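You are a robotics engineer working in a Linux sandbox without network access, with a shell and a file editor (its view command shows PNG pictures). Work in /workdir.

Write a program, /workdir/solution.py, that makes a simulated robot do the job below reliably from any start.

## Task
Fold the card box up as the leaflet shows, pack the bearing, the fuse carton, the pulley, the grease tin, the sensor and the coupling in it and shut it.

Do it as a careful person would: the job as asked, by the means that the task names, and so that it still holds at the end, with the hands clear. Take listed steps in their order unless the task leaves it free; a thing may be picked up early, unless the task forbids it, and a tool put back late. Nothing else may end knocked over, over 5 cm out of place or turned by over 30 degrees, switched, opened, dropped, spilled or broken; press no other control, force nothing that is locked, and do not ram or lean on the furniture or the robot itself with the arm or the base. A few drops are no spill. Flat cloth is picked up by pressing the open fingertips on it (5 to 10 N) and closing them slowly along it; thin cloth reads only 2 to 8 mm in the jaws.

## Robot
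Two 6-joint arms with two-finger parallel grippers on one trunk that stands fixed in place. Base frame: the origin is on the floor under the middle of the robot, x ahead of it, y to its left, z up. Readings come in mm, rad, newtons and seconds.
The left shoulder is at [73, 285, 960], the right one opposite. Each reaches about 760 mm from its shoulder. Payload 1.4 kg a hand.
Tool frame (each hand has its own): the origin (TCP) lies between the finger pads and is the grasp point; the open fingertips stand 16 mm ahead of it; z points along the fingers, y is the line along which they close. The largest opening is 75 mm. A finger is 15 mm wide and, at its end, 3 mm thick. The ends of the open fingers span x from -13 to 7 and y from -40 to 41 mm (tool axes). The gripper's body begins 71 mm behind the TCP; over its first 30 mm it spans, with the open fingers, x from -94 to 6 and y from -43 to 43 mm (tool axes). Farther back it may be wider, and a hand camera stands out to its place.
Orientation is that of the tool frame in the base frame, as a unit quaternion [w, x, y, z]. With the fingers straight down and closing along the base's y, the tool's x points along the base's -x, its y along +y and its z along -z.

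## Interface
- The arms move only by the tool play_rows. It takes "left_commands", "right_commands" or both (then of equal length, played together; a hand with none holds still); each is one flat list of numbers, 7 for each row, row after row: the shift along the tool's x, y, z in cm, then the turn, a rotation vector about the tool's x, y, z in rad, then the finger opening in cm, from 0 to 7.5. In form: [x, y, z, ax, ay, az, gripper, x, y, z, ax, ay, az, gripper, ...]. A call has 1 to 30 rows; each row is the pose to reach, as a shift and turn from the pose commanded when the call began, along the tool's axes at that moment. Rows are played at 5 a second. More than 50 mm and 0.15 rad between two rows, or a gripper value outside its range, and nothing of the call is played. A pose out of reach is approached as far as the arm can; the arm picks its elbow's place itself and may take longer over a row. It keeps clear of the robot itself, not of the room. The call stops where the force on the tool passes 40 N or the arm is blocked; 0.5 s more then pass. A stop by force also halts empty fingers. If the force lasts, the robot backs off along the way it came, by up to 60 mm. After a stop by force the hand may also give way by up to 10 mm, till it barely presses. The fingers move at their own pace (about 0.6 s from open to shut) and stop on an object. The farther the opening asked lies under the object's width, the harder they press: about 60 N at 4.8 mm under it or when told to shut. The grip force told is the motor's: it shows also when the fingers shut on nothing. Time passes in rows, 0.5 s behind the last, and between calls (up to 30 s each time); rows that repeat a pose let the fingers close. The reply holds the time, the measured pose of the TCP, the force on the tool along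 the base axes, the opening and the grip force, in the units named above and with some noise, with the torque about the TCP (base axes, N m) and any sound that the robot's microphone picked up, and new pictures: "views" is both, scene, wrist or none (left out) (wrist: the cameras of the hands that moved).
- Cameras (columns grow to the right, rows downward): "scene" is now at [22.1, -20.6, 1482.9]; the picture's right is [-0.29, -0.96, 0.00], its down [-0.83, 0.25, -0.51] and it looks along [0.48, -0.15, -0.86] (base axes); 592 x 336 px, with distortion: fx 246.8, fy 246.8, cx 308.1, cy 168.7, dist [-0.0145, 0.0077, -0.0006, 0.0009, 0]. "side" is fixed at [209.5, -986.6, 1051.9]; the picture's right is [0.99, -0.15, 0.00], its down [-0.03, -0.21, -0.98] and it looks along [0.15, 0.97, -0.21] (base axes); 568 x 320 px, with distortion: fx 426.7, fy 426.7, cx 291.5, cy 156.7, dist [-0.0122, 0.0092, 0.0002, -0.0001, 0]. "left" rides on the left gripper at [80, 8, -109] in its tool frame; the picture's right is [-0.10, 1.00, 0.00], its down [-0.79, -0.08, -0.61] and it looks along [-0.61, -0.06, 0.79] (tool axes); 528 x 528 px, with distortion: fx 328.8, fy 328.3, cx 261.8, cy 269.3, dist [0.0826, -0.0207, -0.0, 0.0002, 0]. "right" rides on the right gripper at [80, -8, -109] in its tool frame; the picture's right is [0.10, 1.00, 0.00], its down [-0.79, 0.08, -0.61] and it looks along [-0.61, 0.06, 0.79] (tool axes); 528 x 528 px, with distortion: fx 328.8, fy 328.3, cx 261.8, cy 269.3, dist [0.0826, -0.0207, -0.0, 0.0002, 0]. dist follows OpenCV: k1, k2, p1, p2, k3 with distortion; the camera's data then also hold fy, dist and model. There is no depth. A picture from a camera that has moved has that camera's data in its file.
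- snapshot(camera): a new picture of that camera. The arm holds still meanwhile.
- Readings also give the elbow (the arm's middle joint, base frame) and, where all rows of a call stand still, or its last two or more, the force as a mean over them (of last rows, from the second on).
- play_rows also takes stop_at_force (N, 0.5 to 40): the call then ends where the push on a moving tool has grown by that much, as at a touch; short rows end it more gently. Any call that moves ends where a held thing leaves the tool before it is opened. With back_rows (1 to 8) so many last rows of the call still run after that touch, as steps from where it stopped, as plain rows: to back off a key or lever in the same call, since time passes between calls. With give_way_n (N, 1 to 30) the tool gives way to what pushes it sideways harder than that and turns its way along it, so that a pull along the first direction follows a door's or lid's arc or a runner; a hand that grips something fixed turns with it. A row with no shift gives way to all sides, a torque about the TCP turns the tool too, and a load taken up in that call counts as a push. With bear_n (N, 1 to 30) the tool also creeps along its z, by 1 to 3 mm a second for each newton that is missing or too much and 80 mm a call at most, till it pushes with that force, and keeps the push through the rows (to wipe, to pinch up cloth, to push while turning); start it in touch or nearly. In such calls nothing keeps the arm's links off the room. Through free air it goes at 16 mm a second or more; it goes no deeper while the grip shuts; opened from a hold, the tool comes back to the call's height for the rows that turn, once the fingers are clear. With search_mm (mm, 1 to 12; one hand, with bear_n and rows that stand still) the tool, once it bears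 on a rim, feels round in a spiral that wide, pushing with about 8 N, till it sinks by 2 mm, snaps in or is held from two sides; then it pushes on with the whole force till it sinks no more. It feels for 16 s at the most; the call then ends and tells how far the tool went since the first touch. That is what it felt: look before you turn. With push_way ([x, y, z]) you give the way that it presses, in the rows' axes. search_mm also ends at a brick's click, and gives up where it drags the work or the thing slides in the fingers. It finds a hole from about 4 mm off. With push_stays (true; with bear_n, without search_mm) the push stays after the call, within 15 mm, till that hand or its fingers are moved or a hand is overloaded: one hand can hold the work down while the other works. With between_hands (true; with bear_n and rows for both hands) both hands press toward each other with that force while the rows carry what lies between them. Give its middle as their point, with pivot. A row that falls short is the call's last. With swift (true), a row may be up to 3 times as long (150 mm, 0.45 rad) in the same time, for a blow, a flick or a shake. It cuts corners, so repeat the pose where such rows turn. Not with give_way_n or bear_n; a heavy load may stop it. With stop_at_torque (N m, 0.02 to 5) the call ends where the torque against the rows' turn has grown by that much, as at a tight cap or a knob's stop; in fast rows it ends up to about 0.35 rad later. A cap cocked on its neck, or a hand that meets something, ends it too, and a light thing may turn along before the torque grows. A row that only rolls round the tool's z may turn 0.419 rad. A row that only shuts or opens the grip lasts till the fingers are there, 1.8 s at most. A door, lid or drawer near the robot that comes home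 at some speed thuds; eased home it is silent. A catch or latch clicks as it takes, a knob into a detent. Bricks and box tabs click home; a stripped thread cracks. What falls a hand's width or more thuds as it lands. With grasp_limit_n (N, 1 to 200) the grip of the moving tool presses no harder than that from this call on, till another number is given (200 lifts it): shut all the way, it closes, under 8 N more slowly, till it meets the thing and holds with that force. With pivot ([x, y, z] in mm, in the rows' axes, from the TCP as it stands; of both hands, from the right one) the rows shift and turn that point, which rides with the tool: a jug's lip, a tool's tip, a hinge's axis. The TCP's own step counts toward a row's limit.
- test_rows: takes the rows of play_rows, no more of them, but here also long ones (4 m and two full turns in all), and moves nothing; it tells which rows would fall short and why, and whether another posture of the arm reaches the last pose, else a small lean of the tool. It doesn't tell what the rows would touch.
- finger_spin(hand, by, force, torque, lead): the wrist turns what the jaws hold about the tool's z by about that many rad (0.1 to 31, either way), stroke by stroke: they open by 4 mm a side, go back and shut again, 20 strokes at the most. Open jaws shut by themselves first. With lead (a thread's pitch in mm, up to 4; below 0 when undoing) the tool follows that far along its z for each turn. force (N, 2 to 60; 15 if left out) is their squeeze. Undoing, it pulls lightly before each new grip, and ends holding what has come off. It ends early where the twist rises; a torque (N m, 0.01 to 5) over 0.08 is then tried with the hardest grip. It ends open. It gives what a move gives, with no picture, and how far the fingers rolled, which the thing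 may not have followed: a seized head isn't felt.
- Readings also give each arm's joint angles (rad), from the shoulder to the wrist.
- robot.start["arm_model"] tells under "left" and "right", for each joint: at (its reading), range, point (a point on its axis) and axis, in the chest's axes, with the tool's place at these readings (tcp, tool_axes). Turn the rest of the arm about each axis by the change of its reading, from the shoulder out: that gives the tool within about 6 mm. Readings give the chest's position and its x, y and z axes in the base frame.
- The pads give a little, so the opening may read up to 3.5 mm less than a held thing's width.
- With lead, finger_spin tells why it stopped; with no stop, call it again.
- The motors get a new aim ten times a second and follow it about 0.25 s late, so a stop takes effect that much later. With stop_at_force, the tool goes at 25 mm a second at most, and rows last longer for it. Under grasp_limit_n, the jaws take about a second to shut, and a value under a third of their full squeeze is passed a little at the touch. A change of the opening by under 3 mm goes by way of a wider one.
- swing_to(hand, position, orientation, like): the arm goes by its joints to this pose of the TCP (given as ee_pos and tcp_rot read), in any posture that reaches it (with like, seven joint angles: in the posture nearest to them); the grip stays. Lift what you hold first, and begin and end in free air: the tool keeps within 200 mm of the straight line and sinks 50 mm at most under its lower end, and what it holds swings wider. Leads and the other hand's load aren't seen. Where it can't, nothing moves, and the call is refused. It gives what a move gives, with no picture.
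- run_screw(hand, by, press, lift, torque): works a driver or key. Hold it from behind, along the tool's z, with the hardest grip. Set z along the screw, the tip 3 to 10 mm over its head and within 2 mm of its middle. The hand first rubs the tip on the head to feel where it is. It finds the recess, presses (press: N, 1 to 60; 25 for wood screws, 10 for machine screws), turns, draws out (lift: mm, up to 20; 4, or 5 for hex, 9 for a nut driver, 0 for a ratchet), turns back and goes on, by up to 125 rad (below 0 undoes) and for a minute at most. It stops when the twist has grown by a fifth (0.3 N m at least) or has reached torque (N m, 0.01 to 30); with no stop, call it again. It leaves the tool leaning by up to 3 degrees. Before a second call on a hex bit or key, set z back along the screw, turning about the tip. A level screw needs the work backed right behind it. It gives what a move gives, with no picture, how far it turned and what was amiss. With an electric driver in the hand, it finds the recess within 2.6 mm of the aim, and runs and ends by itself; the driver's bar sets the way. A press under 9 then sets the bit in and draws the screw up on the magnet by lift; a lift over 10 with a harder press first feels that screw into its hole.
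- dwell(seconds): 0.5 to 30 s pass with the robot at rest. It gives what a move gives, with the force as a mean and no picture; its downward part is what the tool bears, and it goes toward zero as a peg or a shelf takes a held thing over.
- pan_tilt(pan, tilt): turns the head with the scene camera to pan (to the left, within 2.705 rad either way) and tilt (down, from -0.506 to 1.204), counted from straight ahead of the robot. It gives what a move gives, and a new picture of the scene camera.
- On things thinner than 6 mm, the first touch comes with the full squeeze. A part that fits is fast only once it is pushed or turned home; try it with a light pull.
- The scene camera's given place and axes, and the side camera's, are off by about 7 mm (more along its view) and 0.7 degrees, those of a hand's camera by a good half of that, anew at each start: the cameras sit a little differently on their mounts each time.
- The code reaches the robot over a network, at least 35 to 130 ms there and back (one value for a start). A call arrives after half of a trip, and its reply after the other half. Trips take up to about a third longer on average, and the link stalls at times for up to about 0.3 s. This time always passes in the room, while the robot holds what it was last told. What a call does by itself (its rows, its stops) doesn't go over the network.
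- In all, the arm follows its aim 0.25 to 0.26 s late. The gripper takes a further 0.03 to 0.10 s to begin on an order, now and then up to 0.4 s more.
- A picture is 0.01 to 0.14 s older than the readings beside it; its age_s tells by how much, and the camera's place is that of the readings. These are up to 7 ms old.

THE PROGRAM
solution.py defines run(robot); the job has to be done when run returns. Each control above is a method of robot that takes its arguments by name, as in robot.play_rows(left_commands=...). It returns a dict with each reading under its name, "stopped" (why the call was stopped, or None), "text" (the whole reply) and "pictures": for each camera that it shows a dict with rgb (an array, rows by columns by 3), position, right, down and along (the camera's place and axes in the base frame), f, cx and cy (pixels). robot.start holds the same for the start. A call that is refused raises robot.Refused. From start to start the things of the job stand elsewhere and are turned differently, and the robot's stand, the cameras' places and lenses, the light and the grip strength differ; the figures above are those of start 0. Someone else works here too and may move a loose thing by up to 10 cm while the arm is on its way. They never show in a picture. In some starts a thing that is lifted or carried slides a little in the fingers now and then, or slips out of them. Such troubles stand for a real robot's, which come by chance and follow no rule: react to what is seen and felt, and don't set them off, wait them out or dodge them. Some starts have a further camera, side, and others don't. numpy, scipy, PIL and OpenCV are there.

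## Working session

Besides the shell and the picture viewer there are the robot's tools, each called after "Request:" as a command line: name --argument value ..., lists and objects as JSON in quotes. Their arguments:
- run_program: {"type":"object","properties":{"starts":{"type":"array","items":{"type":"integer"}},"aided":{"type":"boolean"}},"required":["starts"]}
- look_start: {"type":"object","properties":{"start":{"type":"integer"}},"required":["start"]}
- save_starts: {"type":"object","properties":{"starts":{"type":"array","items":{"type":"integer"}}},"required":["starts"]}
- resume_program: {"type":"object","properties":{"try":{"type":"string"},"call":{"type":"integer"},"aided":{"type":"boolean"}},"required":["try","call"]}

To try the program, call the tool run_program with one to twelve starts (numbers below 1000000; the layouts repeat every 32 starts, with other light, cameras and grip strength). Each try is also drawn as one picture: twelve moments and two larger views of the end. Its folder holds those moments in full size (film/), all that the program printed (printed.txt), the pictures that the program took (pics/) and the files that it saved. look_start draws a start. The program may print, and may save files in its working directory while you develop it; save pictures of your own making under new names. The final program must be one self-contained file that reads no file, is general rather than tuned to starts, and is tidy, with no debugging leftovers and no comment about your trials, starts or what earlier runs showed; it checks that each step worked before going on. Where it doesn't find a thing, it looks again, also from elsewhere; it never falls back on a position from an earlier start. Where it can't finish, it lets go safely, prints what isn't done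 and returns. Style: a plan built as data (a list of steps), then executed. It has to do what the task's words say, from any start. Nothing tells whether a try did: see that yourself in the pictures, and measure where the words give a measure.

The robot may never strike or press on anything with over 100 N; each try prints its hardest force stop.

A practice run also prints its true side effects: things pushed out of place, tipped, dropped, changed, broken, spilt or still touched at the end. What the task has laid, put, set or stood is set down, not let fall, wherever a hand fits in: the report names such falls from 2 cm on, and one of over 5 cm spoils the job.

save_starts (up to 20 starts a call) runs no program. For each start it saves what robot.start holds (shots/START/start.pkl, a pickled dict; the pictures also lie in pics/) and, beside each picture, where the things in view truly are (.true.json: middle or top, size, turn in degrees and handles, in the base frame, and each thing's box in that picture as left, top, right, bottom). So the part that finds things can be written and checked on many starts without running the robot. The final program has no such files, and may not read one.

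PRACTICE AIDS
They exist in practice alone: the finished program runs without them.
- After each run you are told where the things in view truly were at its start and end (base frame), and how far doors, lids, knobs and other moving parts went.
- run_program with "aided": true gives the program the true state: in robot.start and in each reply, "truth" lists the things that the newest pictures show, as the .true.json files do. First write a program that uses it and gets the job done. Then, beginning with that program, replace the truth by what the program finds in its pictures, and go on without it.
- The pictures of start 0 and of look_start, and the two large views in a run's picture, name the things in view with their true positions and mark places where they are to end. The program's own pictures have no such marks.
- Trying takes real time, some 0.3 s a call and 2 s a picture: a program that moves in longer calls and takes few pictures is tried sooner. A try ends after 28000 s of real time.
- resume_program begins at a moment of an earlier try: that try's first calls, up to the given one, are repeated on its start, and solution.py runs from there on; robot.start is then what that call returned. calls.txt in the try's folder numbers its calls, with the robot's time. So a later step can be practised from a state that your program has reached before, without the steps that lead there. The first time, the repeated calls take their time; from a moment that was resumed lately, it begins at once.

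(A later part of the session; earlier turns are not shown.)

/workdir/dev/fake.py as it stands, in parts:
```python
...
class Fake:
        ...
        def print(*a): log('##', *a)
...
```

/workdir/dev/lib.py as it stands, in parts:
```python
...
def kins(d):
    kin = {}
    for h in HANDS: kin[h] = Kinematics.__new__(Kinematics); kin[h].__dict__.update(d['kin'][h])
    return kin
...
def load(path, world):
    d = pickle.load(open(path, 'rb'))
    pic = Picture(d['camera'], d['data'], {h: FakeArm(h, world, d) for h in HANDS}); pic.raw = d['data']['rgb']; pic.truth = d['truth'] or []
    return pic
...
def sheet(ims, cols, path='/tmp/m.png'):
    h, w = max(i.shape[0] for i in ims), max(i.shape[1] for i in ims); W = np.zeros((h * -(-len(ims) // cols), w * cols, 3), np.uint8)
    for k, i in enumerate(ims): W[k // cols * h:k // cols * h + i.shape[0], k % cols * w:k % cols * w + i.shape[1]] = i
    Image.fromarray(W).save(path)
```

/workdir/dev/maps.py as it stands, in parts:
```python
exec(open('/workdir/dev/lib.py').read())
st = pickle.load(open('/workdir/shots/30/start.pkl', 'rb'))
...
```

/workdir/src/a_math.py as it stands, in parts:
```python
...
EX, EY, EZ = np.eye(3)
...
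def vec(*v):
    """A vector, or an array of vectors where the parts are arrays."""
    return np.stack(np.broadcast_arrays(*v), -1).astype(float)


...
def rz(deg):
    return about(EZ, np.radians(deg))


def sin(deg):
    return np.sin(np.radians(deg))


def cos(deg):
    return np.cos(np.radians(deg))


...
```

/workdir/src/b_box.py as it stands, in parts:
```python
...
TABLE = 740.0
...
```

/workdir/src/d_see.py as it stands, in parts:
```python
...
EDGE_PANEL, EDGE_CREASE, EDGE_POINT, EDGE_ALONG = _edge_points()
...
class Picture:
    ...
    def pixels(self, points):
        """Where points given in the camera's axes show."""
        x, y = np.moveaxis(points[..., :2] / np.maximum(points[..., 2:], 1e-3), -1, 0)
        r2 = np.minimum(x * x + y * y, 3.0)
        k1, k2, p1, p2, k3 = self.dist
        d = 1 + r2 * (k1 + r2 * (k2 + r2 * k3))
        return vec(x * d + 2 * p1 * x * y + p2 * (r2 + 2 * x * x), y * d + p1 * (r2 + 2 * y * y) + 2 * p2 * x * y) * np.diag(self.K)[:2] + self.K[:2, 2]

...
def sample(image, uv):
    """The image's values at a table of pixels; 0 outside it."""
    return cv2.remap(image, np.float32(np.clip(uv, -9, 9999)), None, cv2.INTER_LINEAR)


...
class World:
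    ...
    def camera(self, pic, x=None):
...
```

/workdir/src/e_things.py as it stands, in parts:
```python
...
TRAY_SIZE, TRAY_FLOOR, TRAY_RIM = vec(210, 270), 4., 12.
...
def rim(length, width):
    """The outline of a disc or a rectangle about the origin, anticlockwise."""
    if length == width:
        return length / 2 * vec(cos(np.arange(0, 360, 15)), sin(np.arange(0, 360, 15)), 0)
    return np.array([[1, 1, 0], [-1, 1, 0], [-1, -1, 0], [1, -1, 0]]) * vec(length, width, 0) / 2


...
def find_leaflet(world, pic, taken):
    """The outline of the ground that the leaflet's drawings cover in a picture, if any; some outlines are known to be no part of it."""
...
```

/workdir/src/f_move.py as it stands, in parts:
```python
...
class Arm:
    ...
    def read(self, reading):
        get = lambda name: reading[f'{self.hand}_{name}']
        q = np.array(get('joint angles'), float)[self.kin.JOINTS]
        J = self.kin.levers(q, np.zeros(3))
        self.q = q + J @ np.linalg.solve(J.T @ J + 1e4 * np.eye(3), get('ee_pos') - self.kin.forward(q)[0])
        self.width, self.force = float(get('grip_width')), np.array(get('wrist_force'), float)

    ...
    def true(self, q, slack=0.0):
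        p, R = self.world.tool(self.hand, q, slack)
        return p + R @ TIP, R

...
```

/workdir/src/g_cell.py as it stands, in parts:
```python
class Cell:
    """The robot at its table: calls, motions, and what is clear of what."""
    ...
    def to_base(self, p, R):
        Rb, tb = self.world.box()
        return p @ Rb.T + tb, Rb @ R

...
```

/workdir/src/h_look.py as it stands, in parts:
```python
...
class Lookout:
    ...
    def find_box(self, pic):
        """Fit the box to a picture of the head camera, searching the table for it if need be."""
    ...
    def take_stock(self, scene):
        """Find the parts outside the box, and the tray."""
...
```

```bash
cd /workdir; echo 36; sed -n 95,141p runs/075_start36/log.txt | grep -v settle | cut -c1-200; echo 53; sed -n '1,8p;62,78p' runs/075_start53/log.txt | cut -c1-200; echo 41; sed -n '32,44p;92,104p' runs/075_start41/log.txt | cut -c1-200; echo 50; cat runs/075_start50/log.txt | cut -c1-200; head -12 runs/075_start50/calls.txt | cut -c1-200
```

```text
36
   glance 226 left [ 0.3 -1.   0.2]
  228 twisted at [-70 -35 32] err [3 8 1] felt [-1 0 1] w 13.0 hold [0 -1 -2] ear_fl:134 side_r:88 side_l:81 ear_br:72 ear_fr:83 box [399 132 741 -77 0]
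SURVEY 239 t 605 cpu 84 [410 134 -76] [11.8  3.2 -0.1] side_r:87(88) side_l:82(84) ear_fr:85(83) ear_fl:80(79) ear_br:69(72) ear_bl:-30(-32) lying 6 packed 0
== fold the back left ear in
  station [410 134 -76]1.8 1 1.0s
> 239 left p [-120 104 78] z [22 19 -96] x [-37 -89 -26] hold [36 -22 5] [-34 45 -83] [-21 -89 -40] -12
   glance 243 right [0. 0. 0.]
## fold the back left ear in: the box is not where it was
SURVEY 251 t 634 cpu 88 [395 191 -86] [13.   3.   0.3] side_r:87(88) side_l:83(84) ear_fr:82(83) ear_fl:79(79) ear_br:70(72) ear_bl:-31(-32) lying 6 packed 0
== fold the back left ear in
  station [395 191 -86]2.8 [395 191 -93]2.7 [425 176 -86]2.8 [425 191 -93]2.8 [395 236 -93]3.7 5 9.1s
> 251 left p [-120 104 78] z [17 20 -96] x [-18 -96 -23] hold [36 -22 6] [-27 53 -80] [-5 -84 -54] -12
   glance 256 right [0. 0. 0.]
## fold the back left ear in: the box is not where it was
SURVEY 264 t 671 cpu 100 [380 252 -96] [13.9  4.5  0.5] side_r:87(88) side_l:83(84) ear_fr:83(83) ear_fl:79(79) ear_br:72(72) ear_bl:-31(-32) lying 6 packed 0
== fold the back left ear in
> 264 left p [-95 0 86] z [12 0 -99] x [0 -100 0]
   glance 266 left [ 1.  -0.4 -0.3]
  267 pinched at [-95 -2 30] err [0 -2 -1] felt [0 0 1] w 2.1 side_l:83 ear_fl:79 ear_bl:-32 ear_fr:83 ear_br:72 box [366 248 741 -96 0]
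  268 slid at [-18 38 32] err [1 -2 0] felt [0 0 1] w 2.1 side_l:92 ear_fl:79 ear_bl:-32 ear_fr:83 ear_br:72 box [409 171 742 -89 0]
  station [380 252 -96]3.9 [425 177 -88]2.8 [395 207 -96]2.9 [380 237 -103]inf [425 222 -88]2.9 [395 252 -96]3.9 6 6.6s
## fold the back left ear in: the box had to be slid to a better place
SURVEY 277 t 707 cpu 109 [423 174 -89] [13.8  3.5  0.3] side_r:88(88) side_l:91(92) ear_fr:82(83) ear_fl:79(79) ear_br:70(72) ear_bl:-31(-32) front:-4(-0) lying 6 packed 0
== fold the back left ear in
  station [423 174 -89]2.8 [423 174 -89]2.8 [423 219 -89]2.9 [393 204 -96]2.9 [393 174 -89]2.7 5 9.0s
> 277 left p [-108 104 81] z [2 20 -98] x [-21 -96 -20] hold [36 -22 6] [-27 53 -80] [-5 -84 -54] -12
   glance 281 right [0. 0. 0.]
## fold the back left ear in: the box is not where it was
SURVEY 289 t 742 cpu 121 [411 235 -99] [13.9  4.   0.2] side_r:88(88) side_l:92(92) ear_fr:82(83) ear_fl:79(79) ear_br:69(72) ear_bl:-32(-32) lying 6 packed 0
== fold the back left ear in
  station [411 235 -99]3.6 [426 190 -91]2.8 [396 190 -91]2.7 [426 235 -91]3.1 [396 235 -99]3.6 5 4.4s
> 289 left p [-108 104 82] z [9 -3 -100] x [-21 -98 1] hold [36 -22 5] [-51 23 -83] [83 40 -40] -12
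   glance 292 right [-0.3 -0.3  0.1]
   glance 296 left [ 0.7 -0.7 -0. ]
  299 twisted at [-77 41 29] err [-3 -2 -3] felt [-1 -1 0] w 20.3 hold [1 -6 -3] ear_bl:142 ear_fr:83 side_l:82 side_r:88 ear_br:72 box [398 231 741 -99 0]
   lag left [6 3 60] 61 0.12 [-11 -53 -159 202 -6 107] [4 -1 0] 12
   lag right [-35 -66 -74] 105 0.29 [-12 89 51 151 -22 19] [-1 -1 0] 12
   !! 300 ['stopped in row 7 (left hand): the held thing left the tool; the commanded pose is now the measured one']
   !! 304 ['right hand out of reach, approached as far as the arm can: row 19 (row 19: joint 4 at its end (1 is at the shoulder); short by 11.0 mm and 0.052 rad)']
FAILED a pose was out of reach
53
calibrated 43 59.1 {'bearing': '[440 -278 744]', 'fuse carton': '[510 -220 744]', 'pulley': '[390 -215 744]', 'grease tin': '[458 -158 744]', 'sensor': '[340 -155 744]', 'coupling': '[408 -98 744]'} S
SURVEY 45 t 61 cpu 9 [324 272 41] [ 6.5 -0.1 -0.4]  lying 6 packed 0
== lift the right side
  station [324 272 41]2.5 1 0.9s
> 45 left p [127 0 33] z [-12 0 -99] x [0 100 0] hold [-36 0 4] [37 17 -91] [42 -91 0] -13
   !! 46 ["right hand out of reach, approached as far as the arm can: row 21 (row 21: the arm would meet the robot's body; short by 6.0 mm and 0.017 rad)"]
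## lift the right side: a pose was out of reach
SURVEY 54 t 91 cpu 12 [323 272 41] [ 5.2  0.5 -0.4]  lying 6 packed 0
   settle left [-3 1 5 0 -2 0] [4 13 8 -9 -9 9] [-1.5  1.  -1. ] [-2.6  0.2 -3.1]
   glance 174 left [ 2.5 -1.1 -0.1]
  175 pinched at [-90 -2 35] err [4 -2 4] felt [0 0 0] w 1.9 side_l:85 ear_bl:-13 ear_fl:-13 side_r:86 box [380 84 742 -74 0]
  176 slid at [-90 53 36] err [3 0 3] felt [0 0 -3] w 1.9 side_l:92 ear_bl:-13 ear_fl:-13 side_r:86 box [397 99 742 -96 0]
  station [383 88 -74]inf [398 103 -96]1.6 [428 88 -89]inf [398 148 -96]inf [428 133 -89]inf [398 88 -81]inf [398 193 -96]inf [368 148 -104]1.4 8 2.0s
## fold the back right ear in: the box had to be slid to a better place
SURVEY 185 t 419 cpu 44 [401 100 -96] [ 3.8  1.3 -0.4] side_r:85(86) side_l:87(87) ear_fr:-12(-12) ear_fl:-13(-13) ear_br:-12(-12) ear_bl:-12 front:-5(0) lying 6 packed 0
== fold the back right ear in
  station [401 100 -96]1.6 1 0.4s
> 185 right p [107 108 80] z [-18 19 -97] x [38 -89 -25] hold [-18 -44 5] [23 51 -83] [41 -82 -40] -12
   settle left [1 7 -1 2 -4 3] [4 13 8 -9 0 9] [-1.5 -0.5 -1.9] [-1.2 -0.6 -2. ]
   glance 189 left [-1.2 -1.8 -0.3]
   !! 190 ["left hand out of reach, approached as far as the arm can: row 8 (row 8: the arm would meet the robot's body; short by 10.0 mm and 0.035 rad)"]
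## fold the back right ear in: a pose was out of reach
   !! 191 ["left hand out of reach, approached as far as the arm can: row 3 (row 3: the arm would meet the robot's body; short by 12.0 mm and 0.0 rad)"]
   !! 192 ['left hand out of reach, approached as far as the arm can: row 13 (row 13: joint 4 at its end (1 is at the shoulder); short by 18.0 mm and 0.035 rad)']
FAILED a pose was out of reach
41
  101 pry 0.89 lean 7 at [-107 1 16] err [6 1 4] felt [10 0 1] w 48.6 hold [-1 4 -2] side_l:27 side_r:87 ear_br:-14 ear_fr:-14 box [394 65 741 -112 0]
  104 table at [-122 0 2] err [3 0 -1] felt [0 0 -4] w 47.7 hold [3 2 -5] side_l:9 side_r:87 ear_br:-14 ear_fr:-14 box [394 64 741 -112 0]
  105 pry 0.70 lean 7 at [-93 0 26] err [19 0 11] felt [7 0 -4] w 48.5 hold [-1 3 -2] side_l:60 side_r:87 ear_br:-14 ear_fr:-14 box [394 64 741 -112 0]
SURVEY 117 t 264 cpu 30 [401 68 -112] [ 7.5  4.1 -0.2] side_r:86(87) side_l:24(25) ear_fr:-14(-14) ear_br:-14(-14) lying 6 packed 0
== raise the left side
  station [401 68 -112]0.7 1 0.7s
> 117 left p [-158 0 45] z [57 0 -82] x [0 -100 0] hold [36 0 4] [-19 7 -98] [92 -34 -21] -20
   settle right [5 -5 4 -3 -4 5] [4 13 8 -9 -5 9] [-2.1  2.2  1.2] [-1.3  0.5 -0.9]
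   glance 121 right [-0.6 -0.1 -0. ]
   !! 123 ['the left forearm leant on something, up to 6 N']
   settle left [-2 -2 2 -11 -3 -5] [4 13 -8 -9 9 -9] [ 2.2  0.5 -0.6] [-0.4 -0.2 -0.5]
   glance 126 left [ 0.6 -0.7 -0.4]
  131 reached 143.8 at [-65 -3 19] err [-11 -3 9] felt [5 1 -10] w 0.0 hold [0 -3 -4] side_l:144 side_r:87 ear_fl:-22 ear_bl:-21 ear_fr:-14 ear_br:-14 box [394 64 741 -112 0]
  station [415 89 -90]0.6 1 0.1s
> 235 left p [-94 -30 84] z [13 26 -96] x [4 -97 -26]
   settle left [2 -2 5 2 2 1] [4 13 -8 -9 9 9] [-2.2  0.2 -0.7] [-0.4 -0.4 -1.1]
   glance 238 left [-0.8 -1.2 -0.2]
  239 pinched at [-93 -29 20] err [1 1 0] felt [0 0 0] w 2.1 side_l:82 ear_fl:85 ear_bl:86 ear_fr:83 box [408 84 742 -90 0]
  240 tipping at [-90 -37 33] err [1 0 0] felt [0 -1 -2] w 2.1 side_l:91 ear_fl:86 ear_bl:86 front:16 ear_fr:83 box [404 84 763 -90 16]
   !! 241 ["left hand out of reach, approached as far as the arm can: row 6 (row 6: the arm would meet the robot's body; short by 5.0 mm and 0.07 rad)"]
## crease the front wall: a pose was out of reach
   !! 242 ["left hand out of reach, approached as far as the arm can: row 3 (row 3: the arm would meet the robot's body; short by 15.0 mm and 0.0 rad)"]
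SURVEY 250 t 626 cpu 64 [400 90 -89] [ 6.   3.2 -0.1] side_r:87(87) side_l:83(84) ear_fr:82(82) ear_fl:83(83) ear_br:89(88) ear_bl:87(86) front:12(14) lying 6 packed 0
== raise the front wall
> 250 left p [-95 0 86] z [11 0 -99] x [0 -100 0]
   settle left [7 48 -2 17 23 -5] [4 13 8 -9 -9 9] [ -8.7   4.  -15. ] [ -4.6  -0.8 -10.2]
50
   lag left [-29 -23 -62] 72 0.25 [40 149 -14 81 -25 65] [-2 -1 0] 17
   lag right [-3 1 5] 6 0.01 [-5 -12 -8 13 7 6] [0 0 -1] 0
   !! 5 ['stopped in row 16 (left hand): the force on the tool passed its limit at 40 N (the readings are from after the stop); the commanded pose is now the measured one']
FAILED stopped in row 16 (left hand): the force on the tool passed its limit at 40 N (the readings are from after the stop); the commanded pose is now the measured one
1 3.4 s play_rows
2 5.2 s play_rows
3 6.4 s pan_tilt
4 6.5 s snapshot
5 16.4 s play_rows
```

View /workdir/runs/075_start50/film.png

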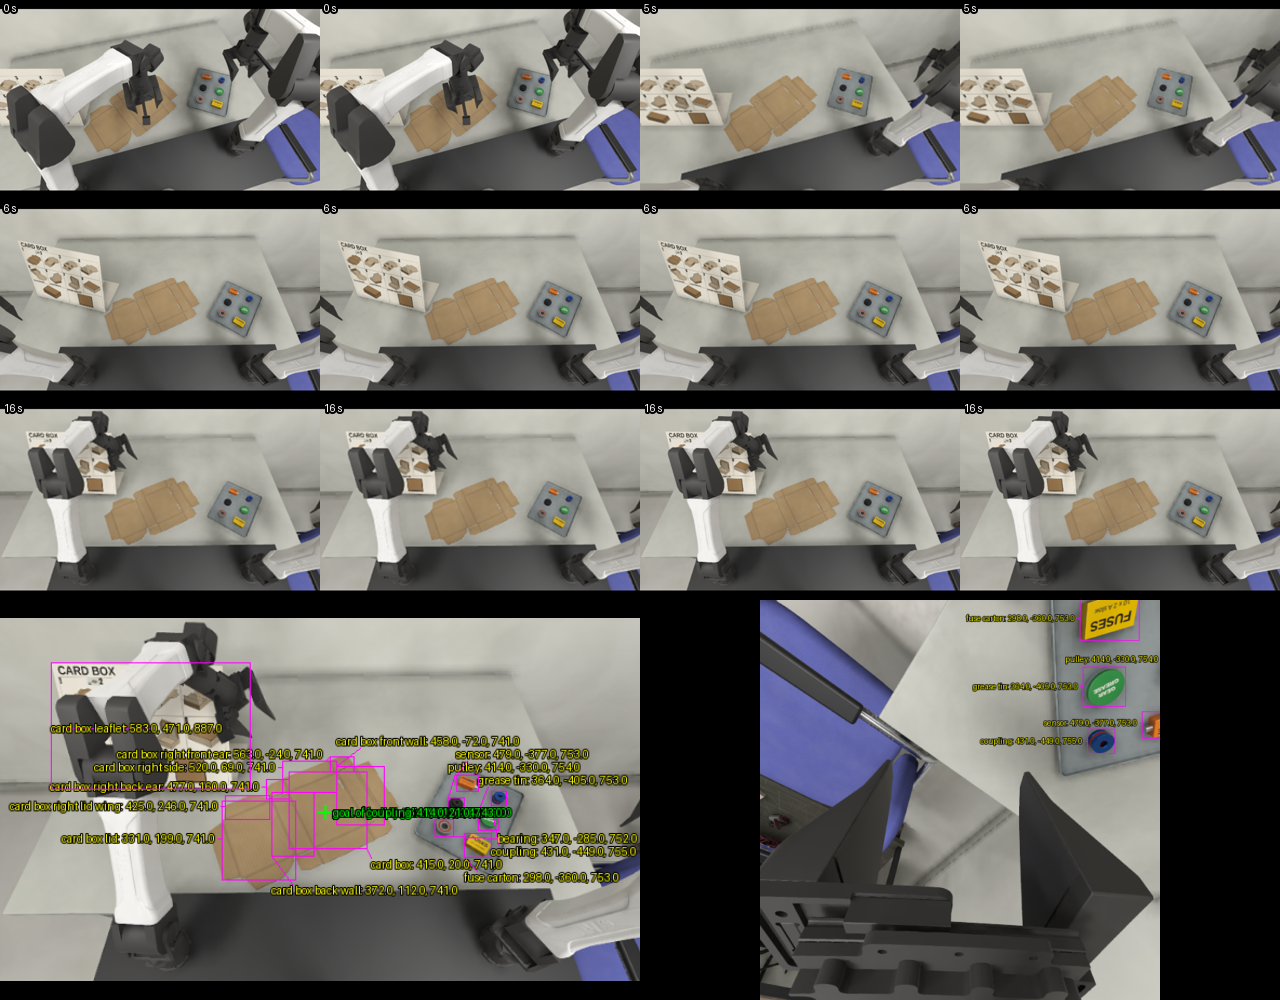

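```bash
cd /workdir; python3 - <<'E'
import json,glob,pickle
for s in range(32):
    for f in sorted(glob.glob(f'shots/{s}/**/*.true.json',recursive=True)):
        d=json.load(open(f)); d=d if isinstance(d,list) else d.get('things',d)
        t=[t for t in d if 'leaflet' in t['name']]
        if t: print(s,{k:v for k,v in t[0].items() if k not in('name','box')}); break
for d in sorted(glob.glob('runs/075_*')):
    p=pickle.load(open(d+'/p004_scene.pkl','rb')); print(d,[{k:v for k,v in t.items() if k not in('name','box')} for t in p['truth'] if 'leaflet' in t['name']])
E
cat dev/lib.py; cat dev/fake.py; cat dev/dry.sh
```

```text
runs/075_start32 []
runs/075_start36 []
runs/075_start37 []
runs/075_start39 [{'centre': [538.0, 583.0, 873.0], 'size': [420.0, 193.0, 265.0], 'yaw': -89.0, 'tilt': 0, 'foot_top_z': [740.0, 1005.0]}]
runs/075_start41 [{'centre': [525.0, 529.0, 873.0], 'size': [420.0, 193.0, 265.0], 'yaw': -87.0, 'tilt': 0, 'foot_top_z': [740.0, 1005.0]}]
runs/075_start43 []
runs/075_start45 []
runs/075_start49 []
runs/075_start50 [{'centre': [514.0, 505.0, 873.0], 'size': [420.0, 193.0, 265.0], 'yaw': -105.0, 'tilt': 0, 'foot_top_z': [740.0, 1005.0]}]
runs/075_start52 []
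runs/075_start53 []
runs/075_start58 []
import os, json, glob, pickle, time, sys; os.chdir('/workdir')
for f in sorted(glob.glob('src/*.py')) + ['dev/x_dev.py']: exec(compile(open(f).read(), f, 'exec'))
def things(s):
    out = {}
    for f in glob.glob(f'shots/{s}/pics/*.true.json'):
        for t in json.load(open(f))['things']: out[t['name']] = t
    return out
def kins(d):
    kin = {}
    for h in HANDS: kin[h] = Kinematics.__new__(Kinematics); kin[h].__dict__.update(d['kin'][h])
    return kin
class FakeArm(Arm):
    slack = 0
    def __init__(self, hand, world, d):
        self.hand, self.world, self.kin = hand, world, world.kin[hand]
        self.q = d['q'][hand]; self.width = d.get('width', {}).get(hand, 30.); self.slack = d['slack'] if hand == d['camera'] else 0
def load(path, world):
    d = pickle.load(open(path, 'rb'))
    pic = Picture(d['camera'], d['data'], {h: FakeArm(h, world, d) for h in HANDS}); pic.raw = d['data']['rgb']; pic.truth = d['truth'] or []
    return pic
def true_angles(truth): return {SHORT[t['name']]: t['now'] for t in truth if t['name'] in SHORT}
def true_pose(truth):
    b = [t for t in truth if t['name'] == 'card box']
    return b and [*b[0]['centre'][:2], b[0]['yaw']]
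def draw(world, pic, scale=1):
    im = pic.raw.copy(); im[pic.hidden > 0] = im[pic.hidden > 0] * [1, 1, 1] // 2 + [0, 0, 50]
    im = cv2.resize(im, None, fx=scale, fy=scale, interpolation=cv2.INTER_CUBIC)
    R, eye = world.view(pic); e, gain, resp, shown = world.measure(pic, R, eye, contours(eye, world.angles()), np.linspace(-1, 1, 3))
    for uv, r, s, oc in zip(pic.pixels((e.p - eye) @ R), resp.max(1) if len(resp) else [], shown[:, 1], e.on_card):
        cv2.circle(im, tuple(np.int32(((uv + .5) * scale - .5) * 8)), 9, (90, 90, 90) if not s else (255, 0, 0) if r < .03 else (0, 255, 255) if oc else (0, 255, 0), -1, cv2.LINE_AA, 3)
    return im
def sheet(ims, cols, path='/tmp/m.png'):
    h, w = max(i.shape[0] for i in ims), max(i.shape[1] for i in ims); W = np.zeros((h * -(-len(ims) // cols), w * cols, 3), np.uint8)
    for k, i in enumerate(ims): W[k // cols * h:k // cols * h + i.shape[0], k % cols * w:k % cols * w + i.shape[1]] = i
    Image.fromarray(W).save(path)
"""Dry run on a robot that follows its commands; the looks are replaced by the truth of a layout."""
import sys, os, re, pickle, runpy, json, glob, numpy as np, time
os.environ['DRY'] = '1'; S = sys.argv[1]; os.makedirs(f'/tmp/dry{S}', exist_ok=True); os.chdir(f'/tmp/dry{S}'); open('log.txt', 'w')
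exec(compile(open('/workdir/solution.py').read(), 'solution.py', 'exec'))
st = pickle.load(open(f'/workdir/shots/{S}/start.pkl', 'rb'))
T = {t['name']: t for f in glob.glob(f'/workdir/shots/{S}/pics/*.true.json') for t in json.load(open(f))['things']}
class Fake:
    start = st; t = 0
    def reply(self):
        c = Fake.cell; r = dict(time_s=round(self.t, 1), text='time_s', stopped=None, pictures=st['pictures'], truth=[])
        for h, a in c.arms.items():
            q = np.zeros(7); q[a.kin.JOINTS] = a.goal
            r.update({h + '_joint angles': q, h + '_ee_pos': a.kin.forward(a.goal)[0], h + '_grip_width': max(a.grip, 30 * Fake.part, 2), h + '_wrist_force': np.zeros(3), h + '_grasp_force': 0})
        return r
    part = 0
    def play_rows(self, **kw):
        Fake.part = {30: 1, 200: 0}.get(kw.get('grasp_limit_n'), Fake.part)
        rows = [np.reshape(v, (-1, 7)) for k, v in kw.items() if k.endswith('commands')]; self.t += .2 * len(rows[0]) + .65; return self.reply()
    def dwell(self, seconds): self.t += seconds; return self.reply()
    def __getattr__(self, n): return lambda **kw: self.reply()
call = Dev.call
def spy(self, n, **kw): Fake.cell = self; self.heard = 'click'; return call(self, n, **kw)
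Dev.call = spy
def bearings(self):
    c = self.cell; c.park(*HANDS); b = T['card box']; self.world.pose = (*b['centre'][:2], b['yaw'])
    c.lying = {n: Sighting(1, vec(*T[n]['centre'][:2], 744), T[n]['yaw']) for n in PARTS if n in T}
    G = {n: vec(a, b, 0) for n, (a, b) in zip(PARTS, [(-45, -80), (45, -80), (-45, 0), (45, 0), (-45, 80), (45, 80)])}
    if len(c.lying) < 2: raise Trouble('layout unknown')
    P = np.array([s.foot for s in c.lying.values()]); Q = np.array([G[n] for n in c.lying])
    yaw = min(np.arange(0, 360, 1.), key=lambda a: np.var(P - Q @ rz(a).T, 0).sum()); mid = (P - Q @ rz(yaw).T).mean(0)
    c.lying = {n: c.lying.get(n, Sighting(1, mid + rz(yaw) @ G[n], yaw)) for n in PARTS}
    self.tray = Sighting(1, vec(*mid[:2], TABLE), yaw); c.blocks['tray'] = prism(self.tray.foot + rim(*TRAY_SIZE) @ rz(yaw).T, 2, 752, yaw)
    L = json.load(open('/workdir/dev/leaflets.json')).get(S, [645, 556, -70])
    c.blocks['leaflet'] = prism(vec(*L[:2], 0) + rim(424, 150) @ rz(L[2]).T, 20, 1015)
Lookout.get_bearings = bearings
World.fit = lambda self, pic: (100, 1.); World.scan = World.fit_fingers = lambda *a: None; World.misfits = lambda *a: []
Lookout.picture = lambda self, camera: self.cell.call('snapshot', camera=camera) and None; DevLookout.picture = Lookout.picture
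Lookout.take_stock = lambda self, s: self.cell.blocks.update(tray=prism(self.tray.foot + rim(*TRAY_SIZE) @ rz(self.tray.yaw).T, 2, 752, self.tray.yaw)); Lookout.count = lambda self: setattr(self, "counted", 6); Lookout.sight = lambda self, hand, name, last: last
if len(sys.argv) > 2:
    def run(robot):
        c, l, f, p, plan = make(robot); l.get_bearings(); c.world.assume(**ROLLED, ear_br=80, ear_bl=80, back=27, lid=9, wing_r=95, wing_l=95, tuck=68); c.world.locked = list(ROLLED)
        c.world.pose = 420, int(sys.argv[2]), 12
        global print
        say = print
        def print(*a): log('##', *a)
        try: execute(plan[[s.what for s in plan].index('pack the bearing'):], c, l, f); say('DONE', c.time)
        except Trouble as e: say('FAILED', e)
        print = say
t = time.time(); run(Fake()); print('cpu', time.time() - t)
#!/bin/bash
# dry runs of several layouts, one after the other
export OMP_NUM_THREADS=1 OPENBLAS_NUM_THREADS=1
for s in "$@"; do echo "$s: $(timeout 900 python3 -u /workdir/dev/fake.py $s 2>&1 | tail -3 | tr '\n' ' ')"; done
```

```bash
cd /workdir; cat > dev/t6.py <<'E'
exec(open('/workdir/dev/lib.py').read())
ims=[]
for f in sorted(glob.glob('runs/075_*/p004_scene.pkl')):
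    d=pickle.load(open(f,'rb')); w=World(kins(d)); pic=load(f,w); w.pose=400,100,-90
    class C: world=w; arms={}
    c=Cell.__new__(Cell); c.world=w; c.lying={}; c.packed={}; c.blocks={}; l=Lookout(c); l.find_box(pic); l.take_stock(pic)
    known=[c.to_base(EDGE_POINT, rz(0))[0], l.tray.foot + rim(*TRAY_SIZE) @ rz(l.tray.yaw).T]
    D=find_leaflet(w,pic,known); im=cv2.resize(pic.raw,None,fx=1.5,fy=1.5); R,t=w.camera(pic)
    for uv in pic.pixels((D+TABLE*EZ-t)@R): cv2.circle(im,tuple(np.int32(uv*1.5)),1,(255,0,0),-1)
    T=[t for t in d['truth'] if 'leaflet' in t['name']]
    print(f, D.min(0), D.max(0), T and (T[0]['centre'],T[0]['yaw']))
    if T:
        for z in (0,265):
            P=vec(*T[0]['centre'][:2],TABLE+z)+rim(420,193)@rz(T[0]['yaw']).T
            cv2.polylines(im,[np.int32(pic.pixels((P-t)@R)*1.5)],True,(0,0,255),1)
    cv2.putText(im,f[9:16],(3,14),0,.5,(255,0,0),1); ims.append(im[40:400,:530])
sheet(ims,3)
E
python3 dev/t6.py
```

```text
Traceback (most recent call last):
  File "/workdir/dev/t6.py", line 4, in <module>
    d=pickle.load(open(f,'rb')); w=World(kins(d)); pic=load(f,w); w.pose=400,100,-90
                                                       ~~~~^^^^^
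  File "<string>", line 19, in load
  File "src/d_see.py", line 104, in __init__
    rgb = cv2.GaussianBlur(data['rgb'].astype(np.float32), (0, 0), .6) + 2
                           ~~~~^^^^^^^
KeyError: 'rgb'
```

View /tmp/m.png

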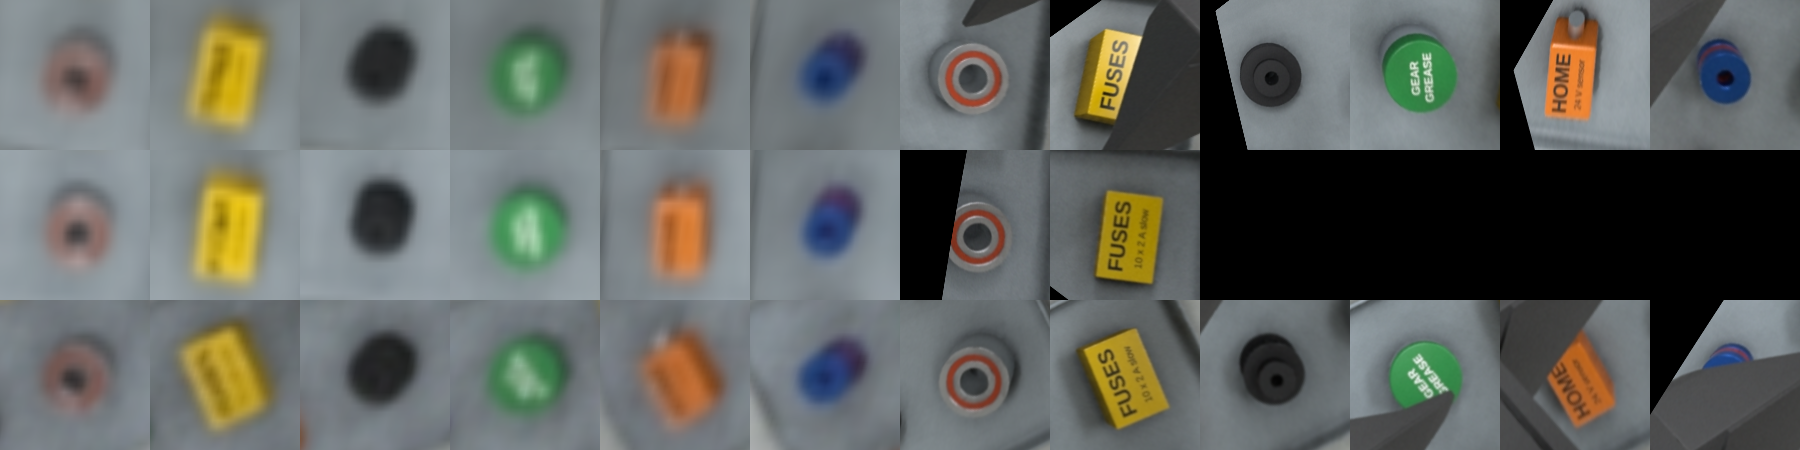

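```bash
cd /workdir; sed -i "s/    d = pickle.load(open(path, 'rb'))$/    d = pickle.load(open(path, 'rb'))\n    if 'jpg' in d: d['data']['rgb'] = cv2.imdecode(d['jpg'], 1)/" dev/lib.py; python3 dev/t6.py
```

```text
runs/075_start32/p004_scene.pkl [595. 395.   0.] [1045.  970.    0.] []
runs/075_start36/p004_scene.pkl [560. 465.   0.] [ 950. 1040.    0.] []
runs/075_start37/p004_scene.pkl [610. 420.   0.] [1020.  975.    0.] []
runs/075_start39/p004_scene.pkl [465. 465.   0.] [ 795. 1045.    0.] ([538.0, 583.0, 873.0], -89.0)
runs/075_start41/p004_scene.pkl [450. 410.   0.] [785. 980.   0.] ([525.0, 529.0, 873.0], -87.0)
runs/075_start43/p004_scene.pkl [570. 405.   0.] [960. 960.   0.] []
runs/075_start45/p004_scene.pkl [550. 530.   0.] [1005. 1065.    0.] []
runs/075_start49/p004_scene.pkl [635. 540.   0.] [1095. 1165.    0.] []
runs/075_start50/p004_scene.pkl [410. 400.   0.] [800. 925.   0.] ([514.0, 505.0, 873.0], -105.0)
runs/075_start52/p004_scene.pkl [580. 395.   0.] [1040.  975.    0.] []
runs/075_start53/p004_scene.pkl [560. 445.   0.] [1015.  975.    0.] []
runs/075_start58/p004_scene.pkl [545. 385.   0.] [975. 905.   0.] []
```

View /tmp/m.png

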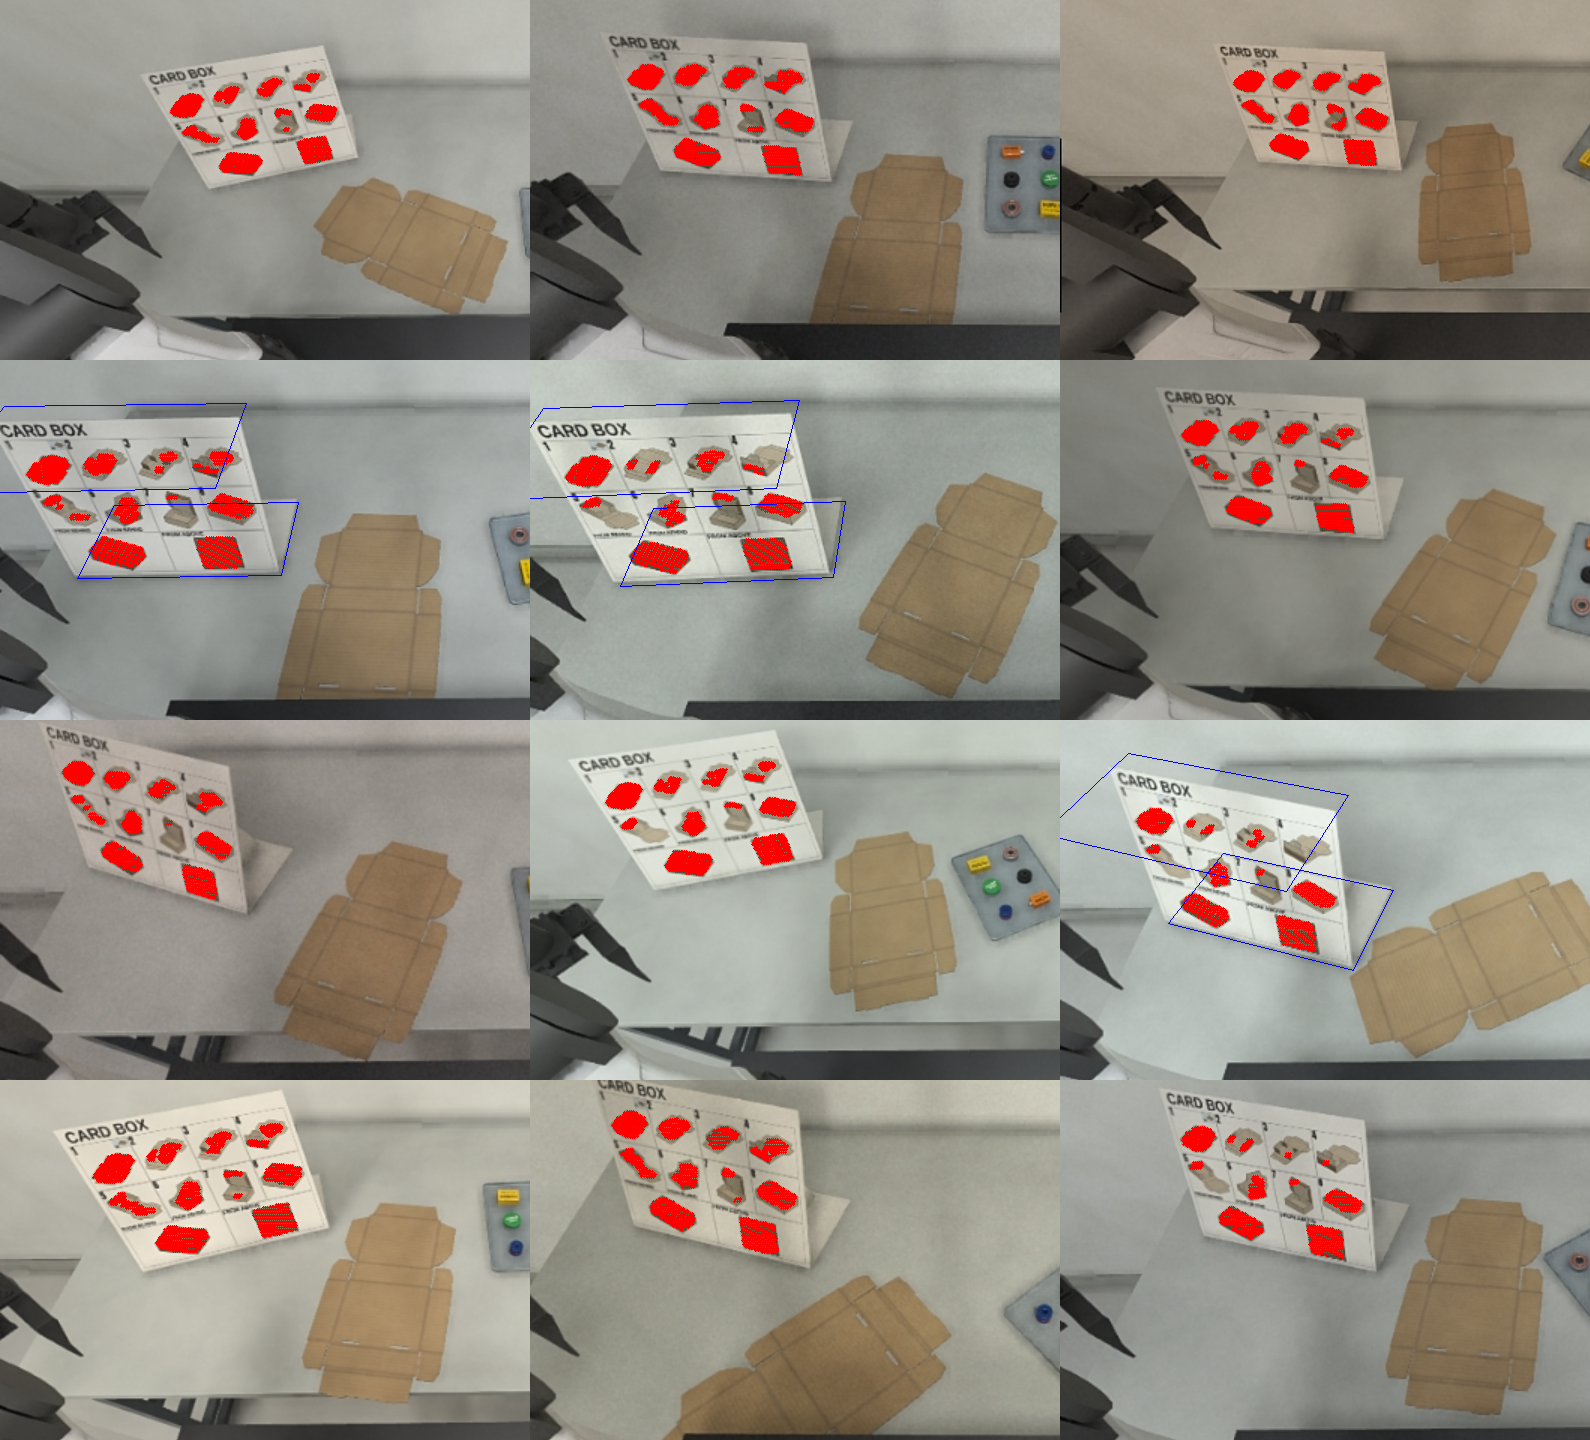

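```bash
cd /workdir; cat > dev/t7.py <<'E'
exec(open('/workdir/dev/lib.py').read())
ims=[]
for s in (39,41,50):
    f=f'runs/075_start{s}/p004_scene.pkl'
    d=pickle.load(open(f,'rb')); w=World(kins(d)); pic=load(f,w); R,t=w.camera(pic)
    T=[t for t in d['truth'] if 'leaflet' in t['name']][0]
    u,v=np.meshgrid(np.arange(-250,250.),np.arange(340,-30,-1.))
    P=vec(u,-93+v*cos(62),v*sin(62))@rz(T['yaw']).T+vec(*T['centre'][:2],TABLE)
    im=sample(pic.raw,pic.pixels((P-t)@R)).copy()
    for k in range(0,500,50): cv2.line(im,(k,0),(k,369),(0,0,255),1)
    for k in range(0,340,50): cv2.line(im,(0,340-k),(499,340-k),(0,0,255),1)
    ims.append(im)
sheet(ims,3)
E
python3 dev/t7.py
```

```text
(no output)
```

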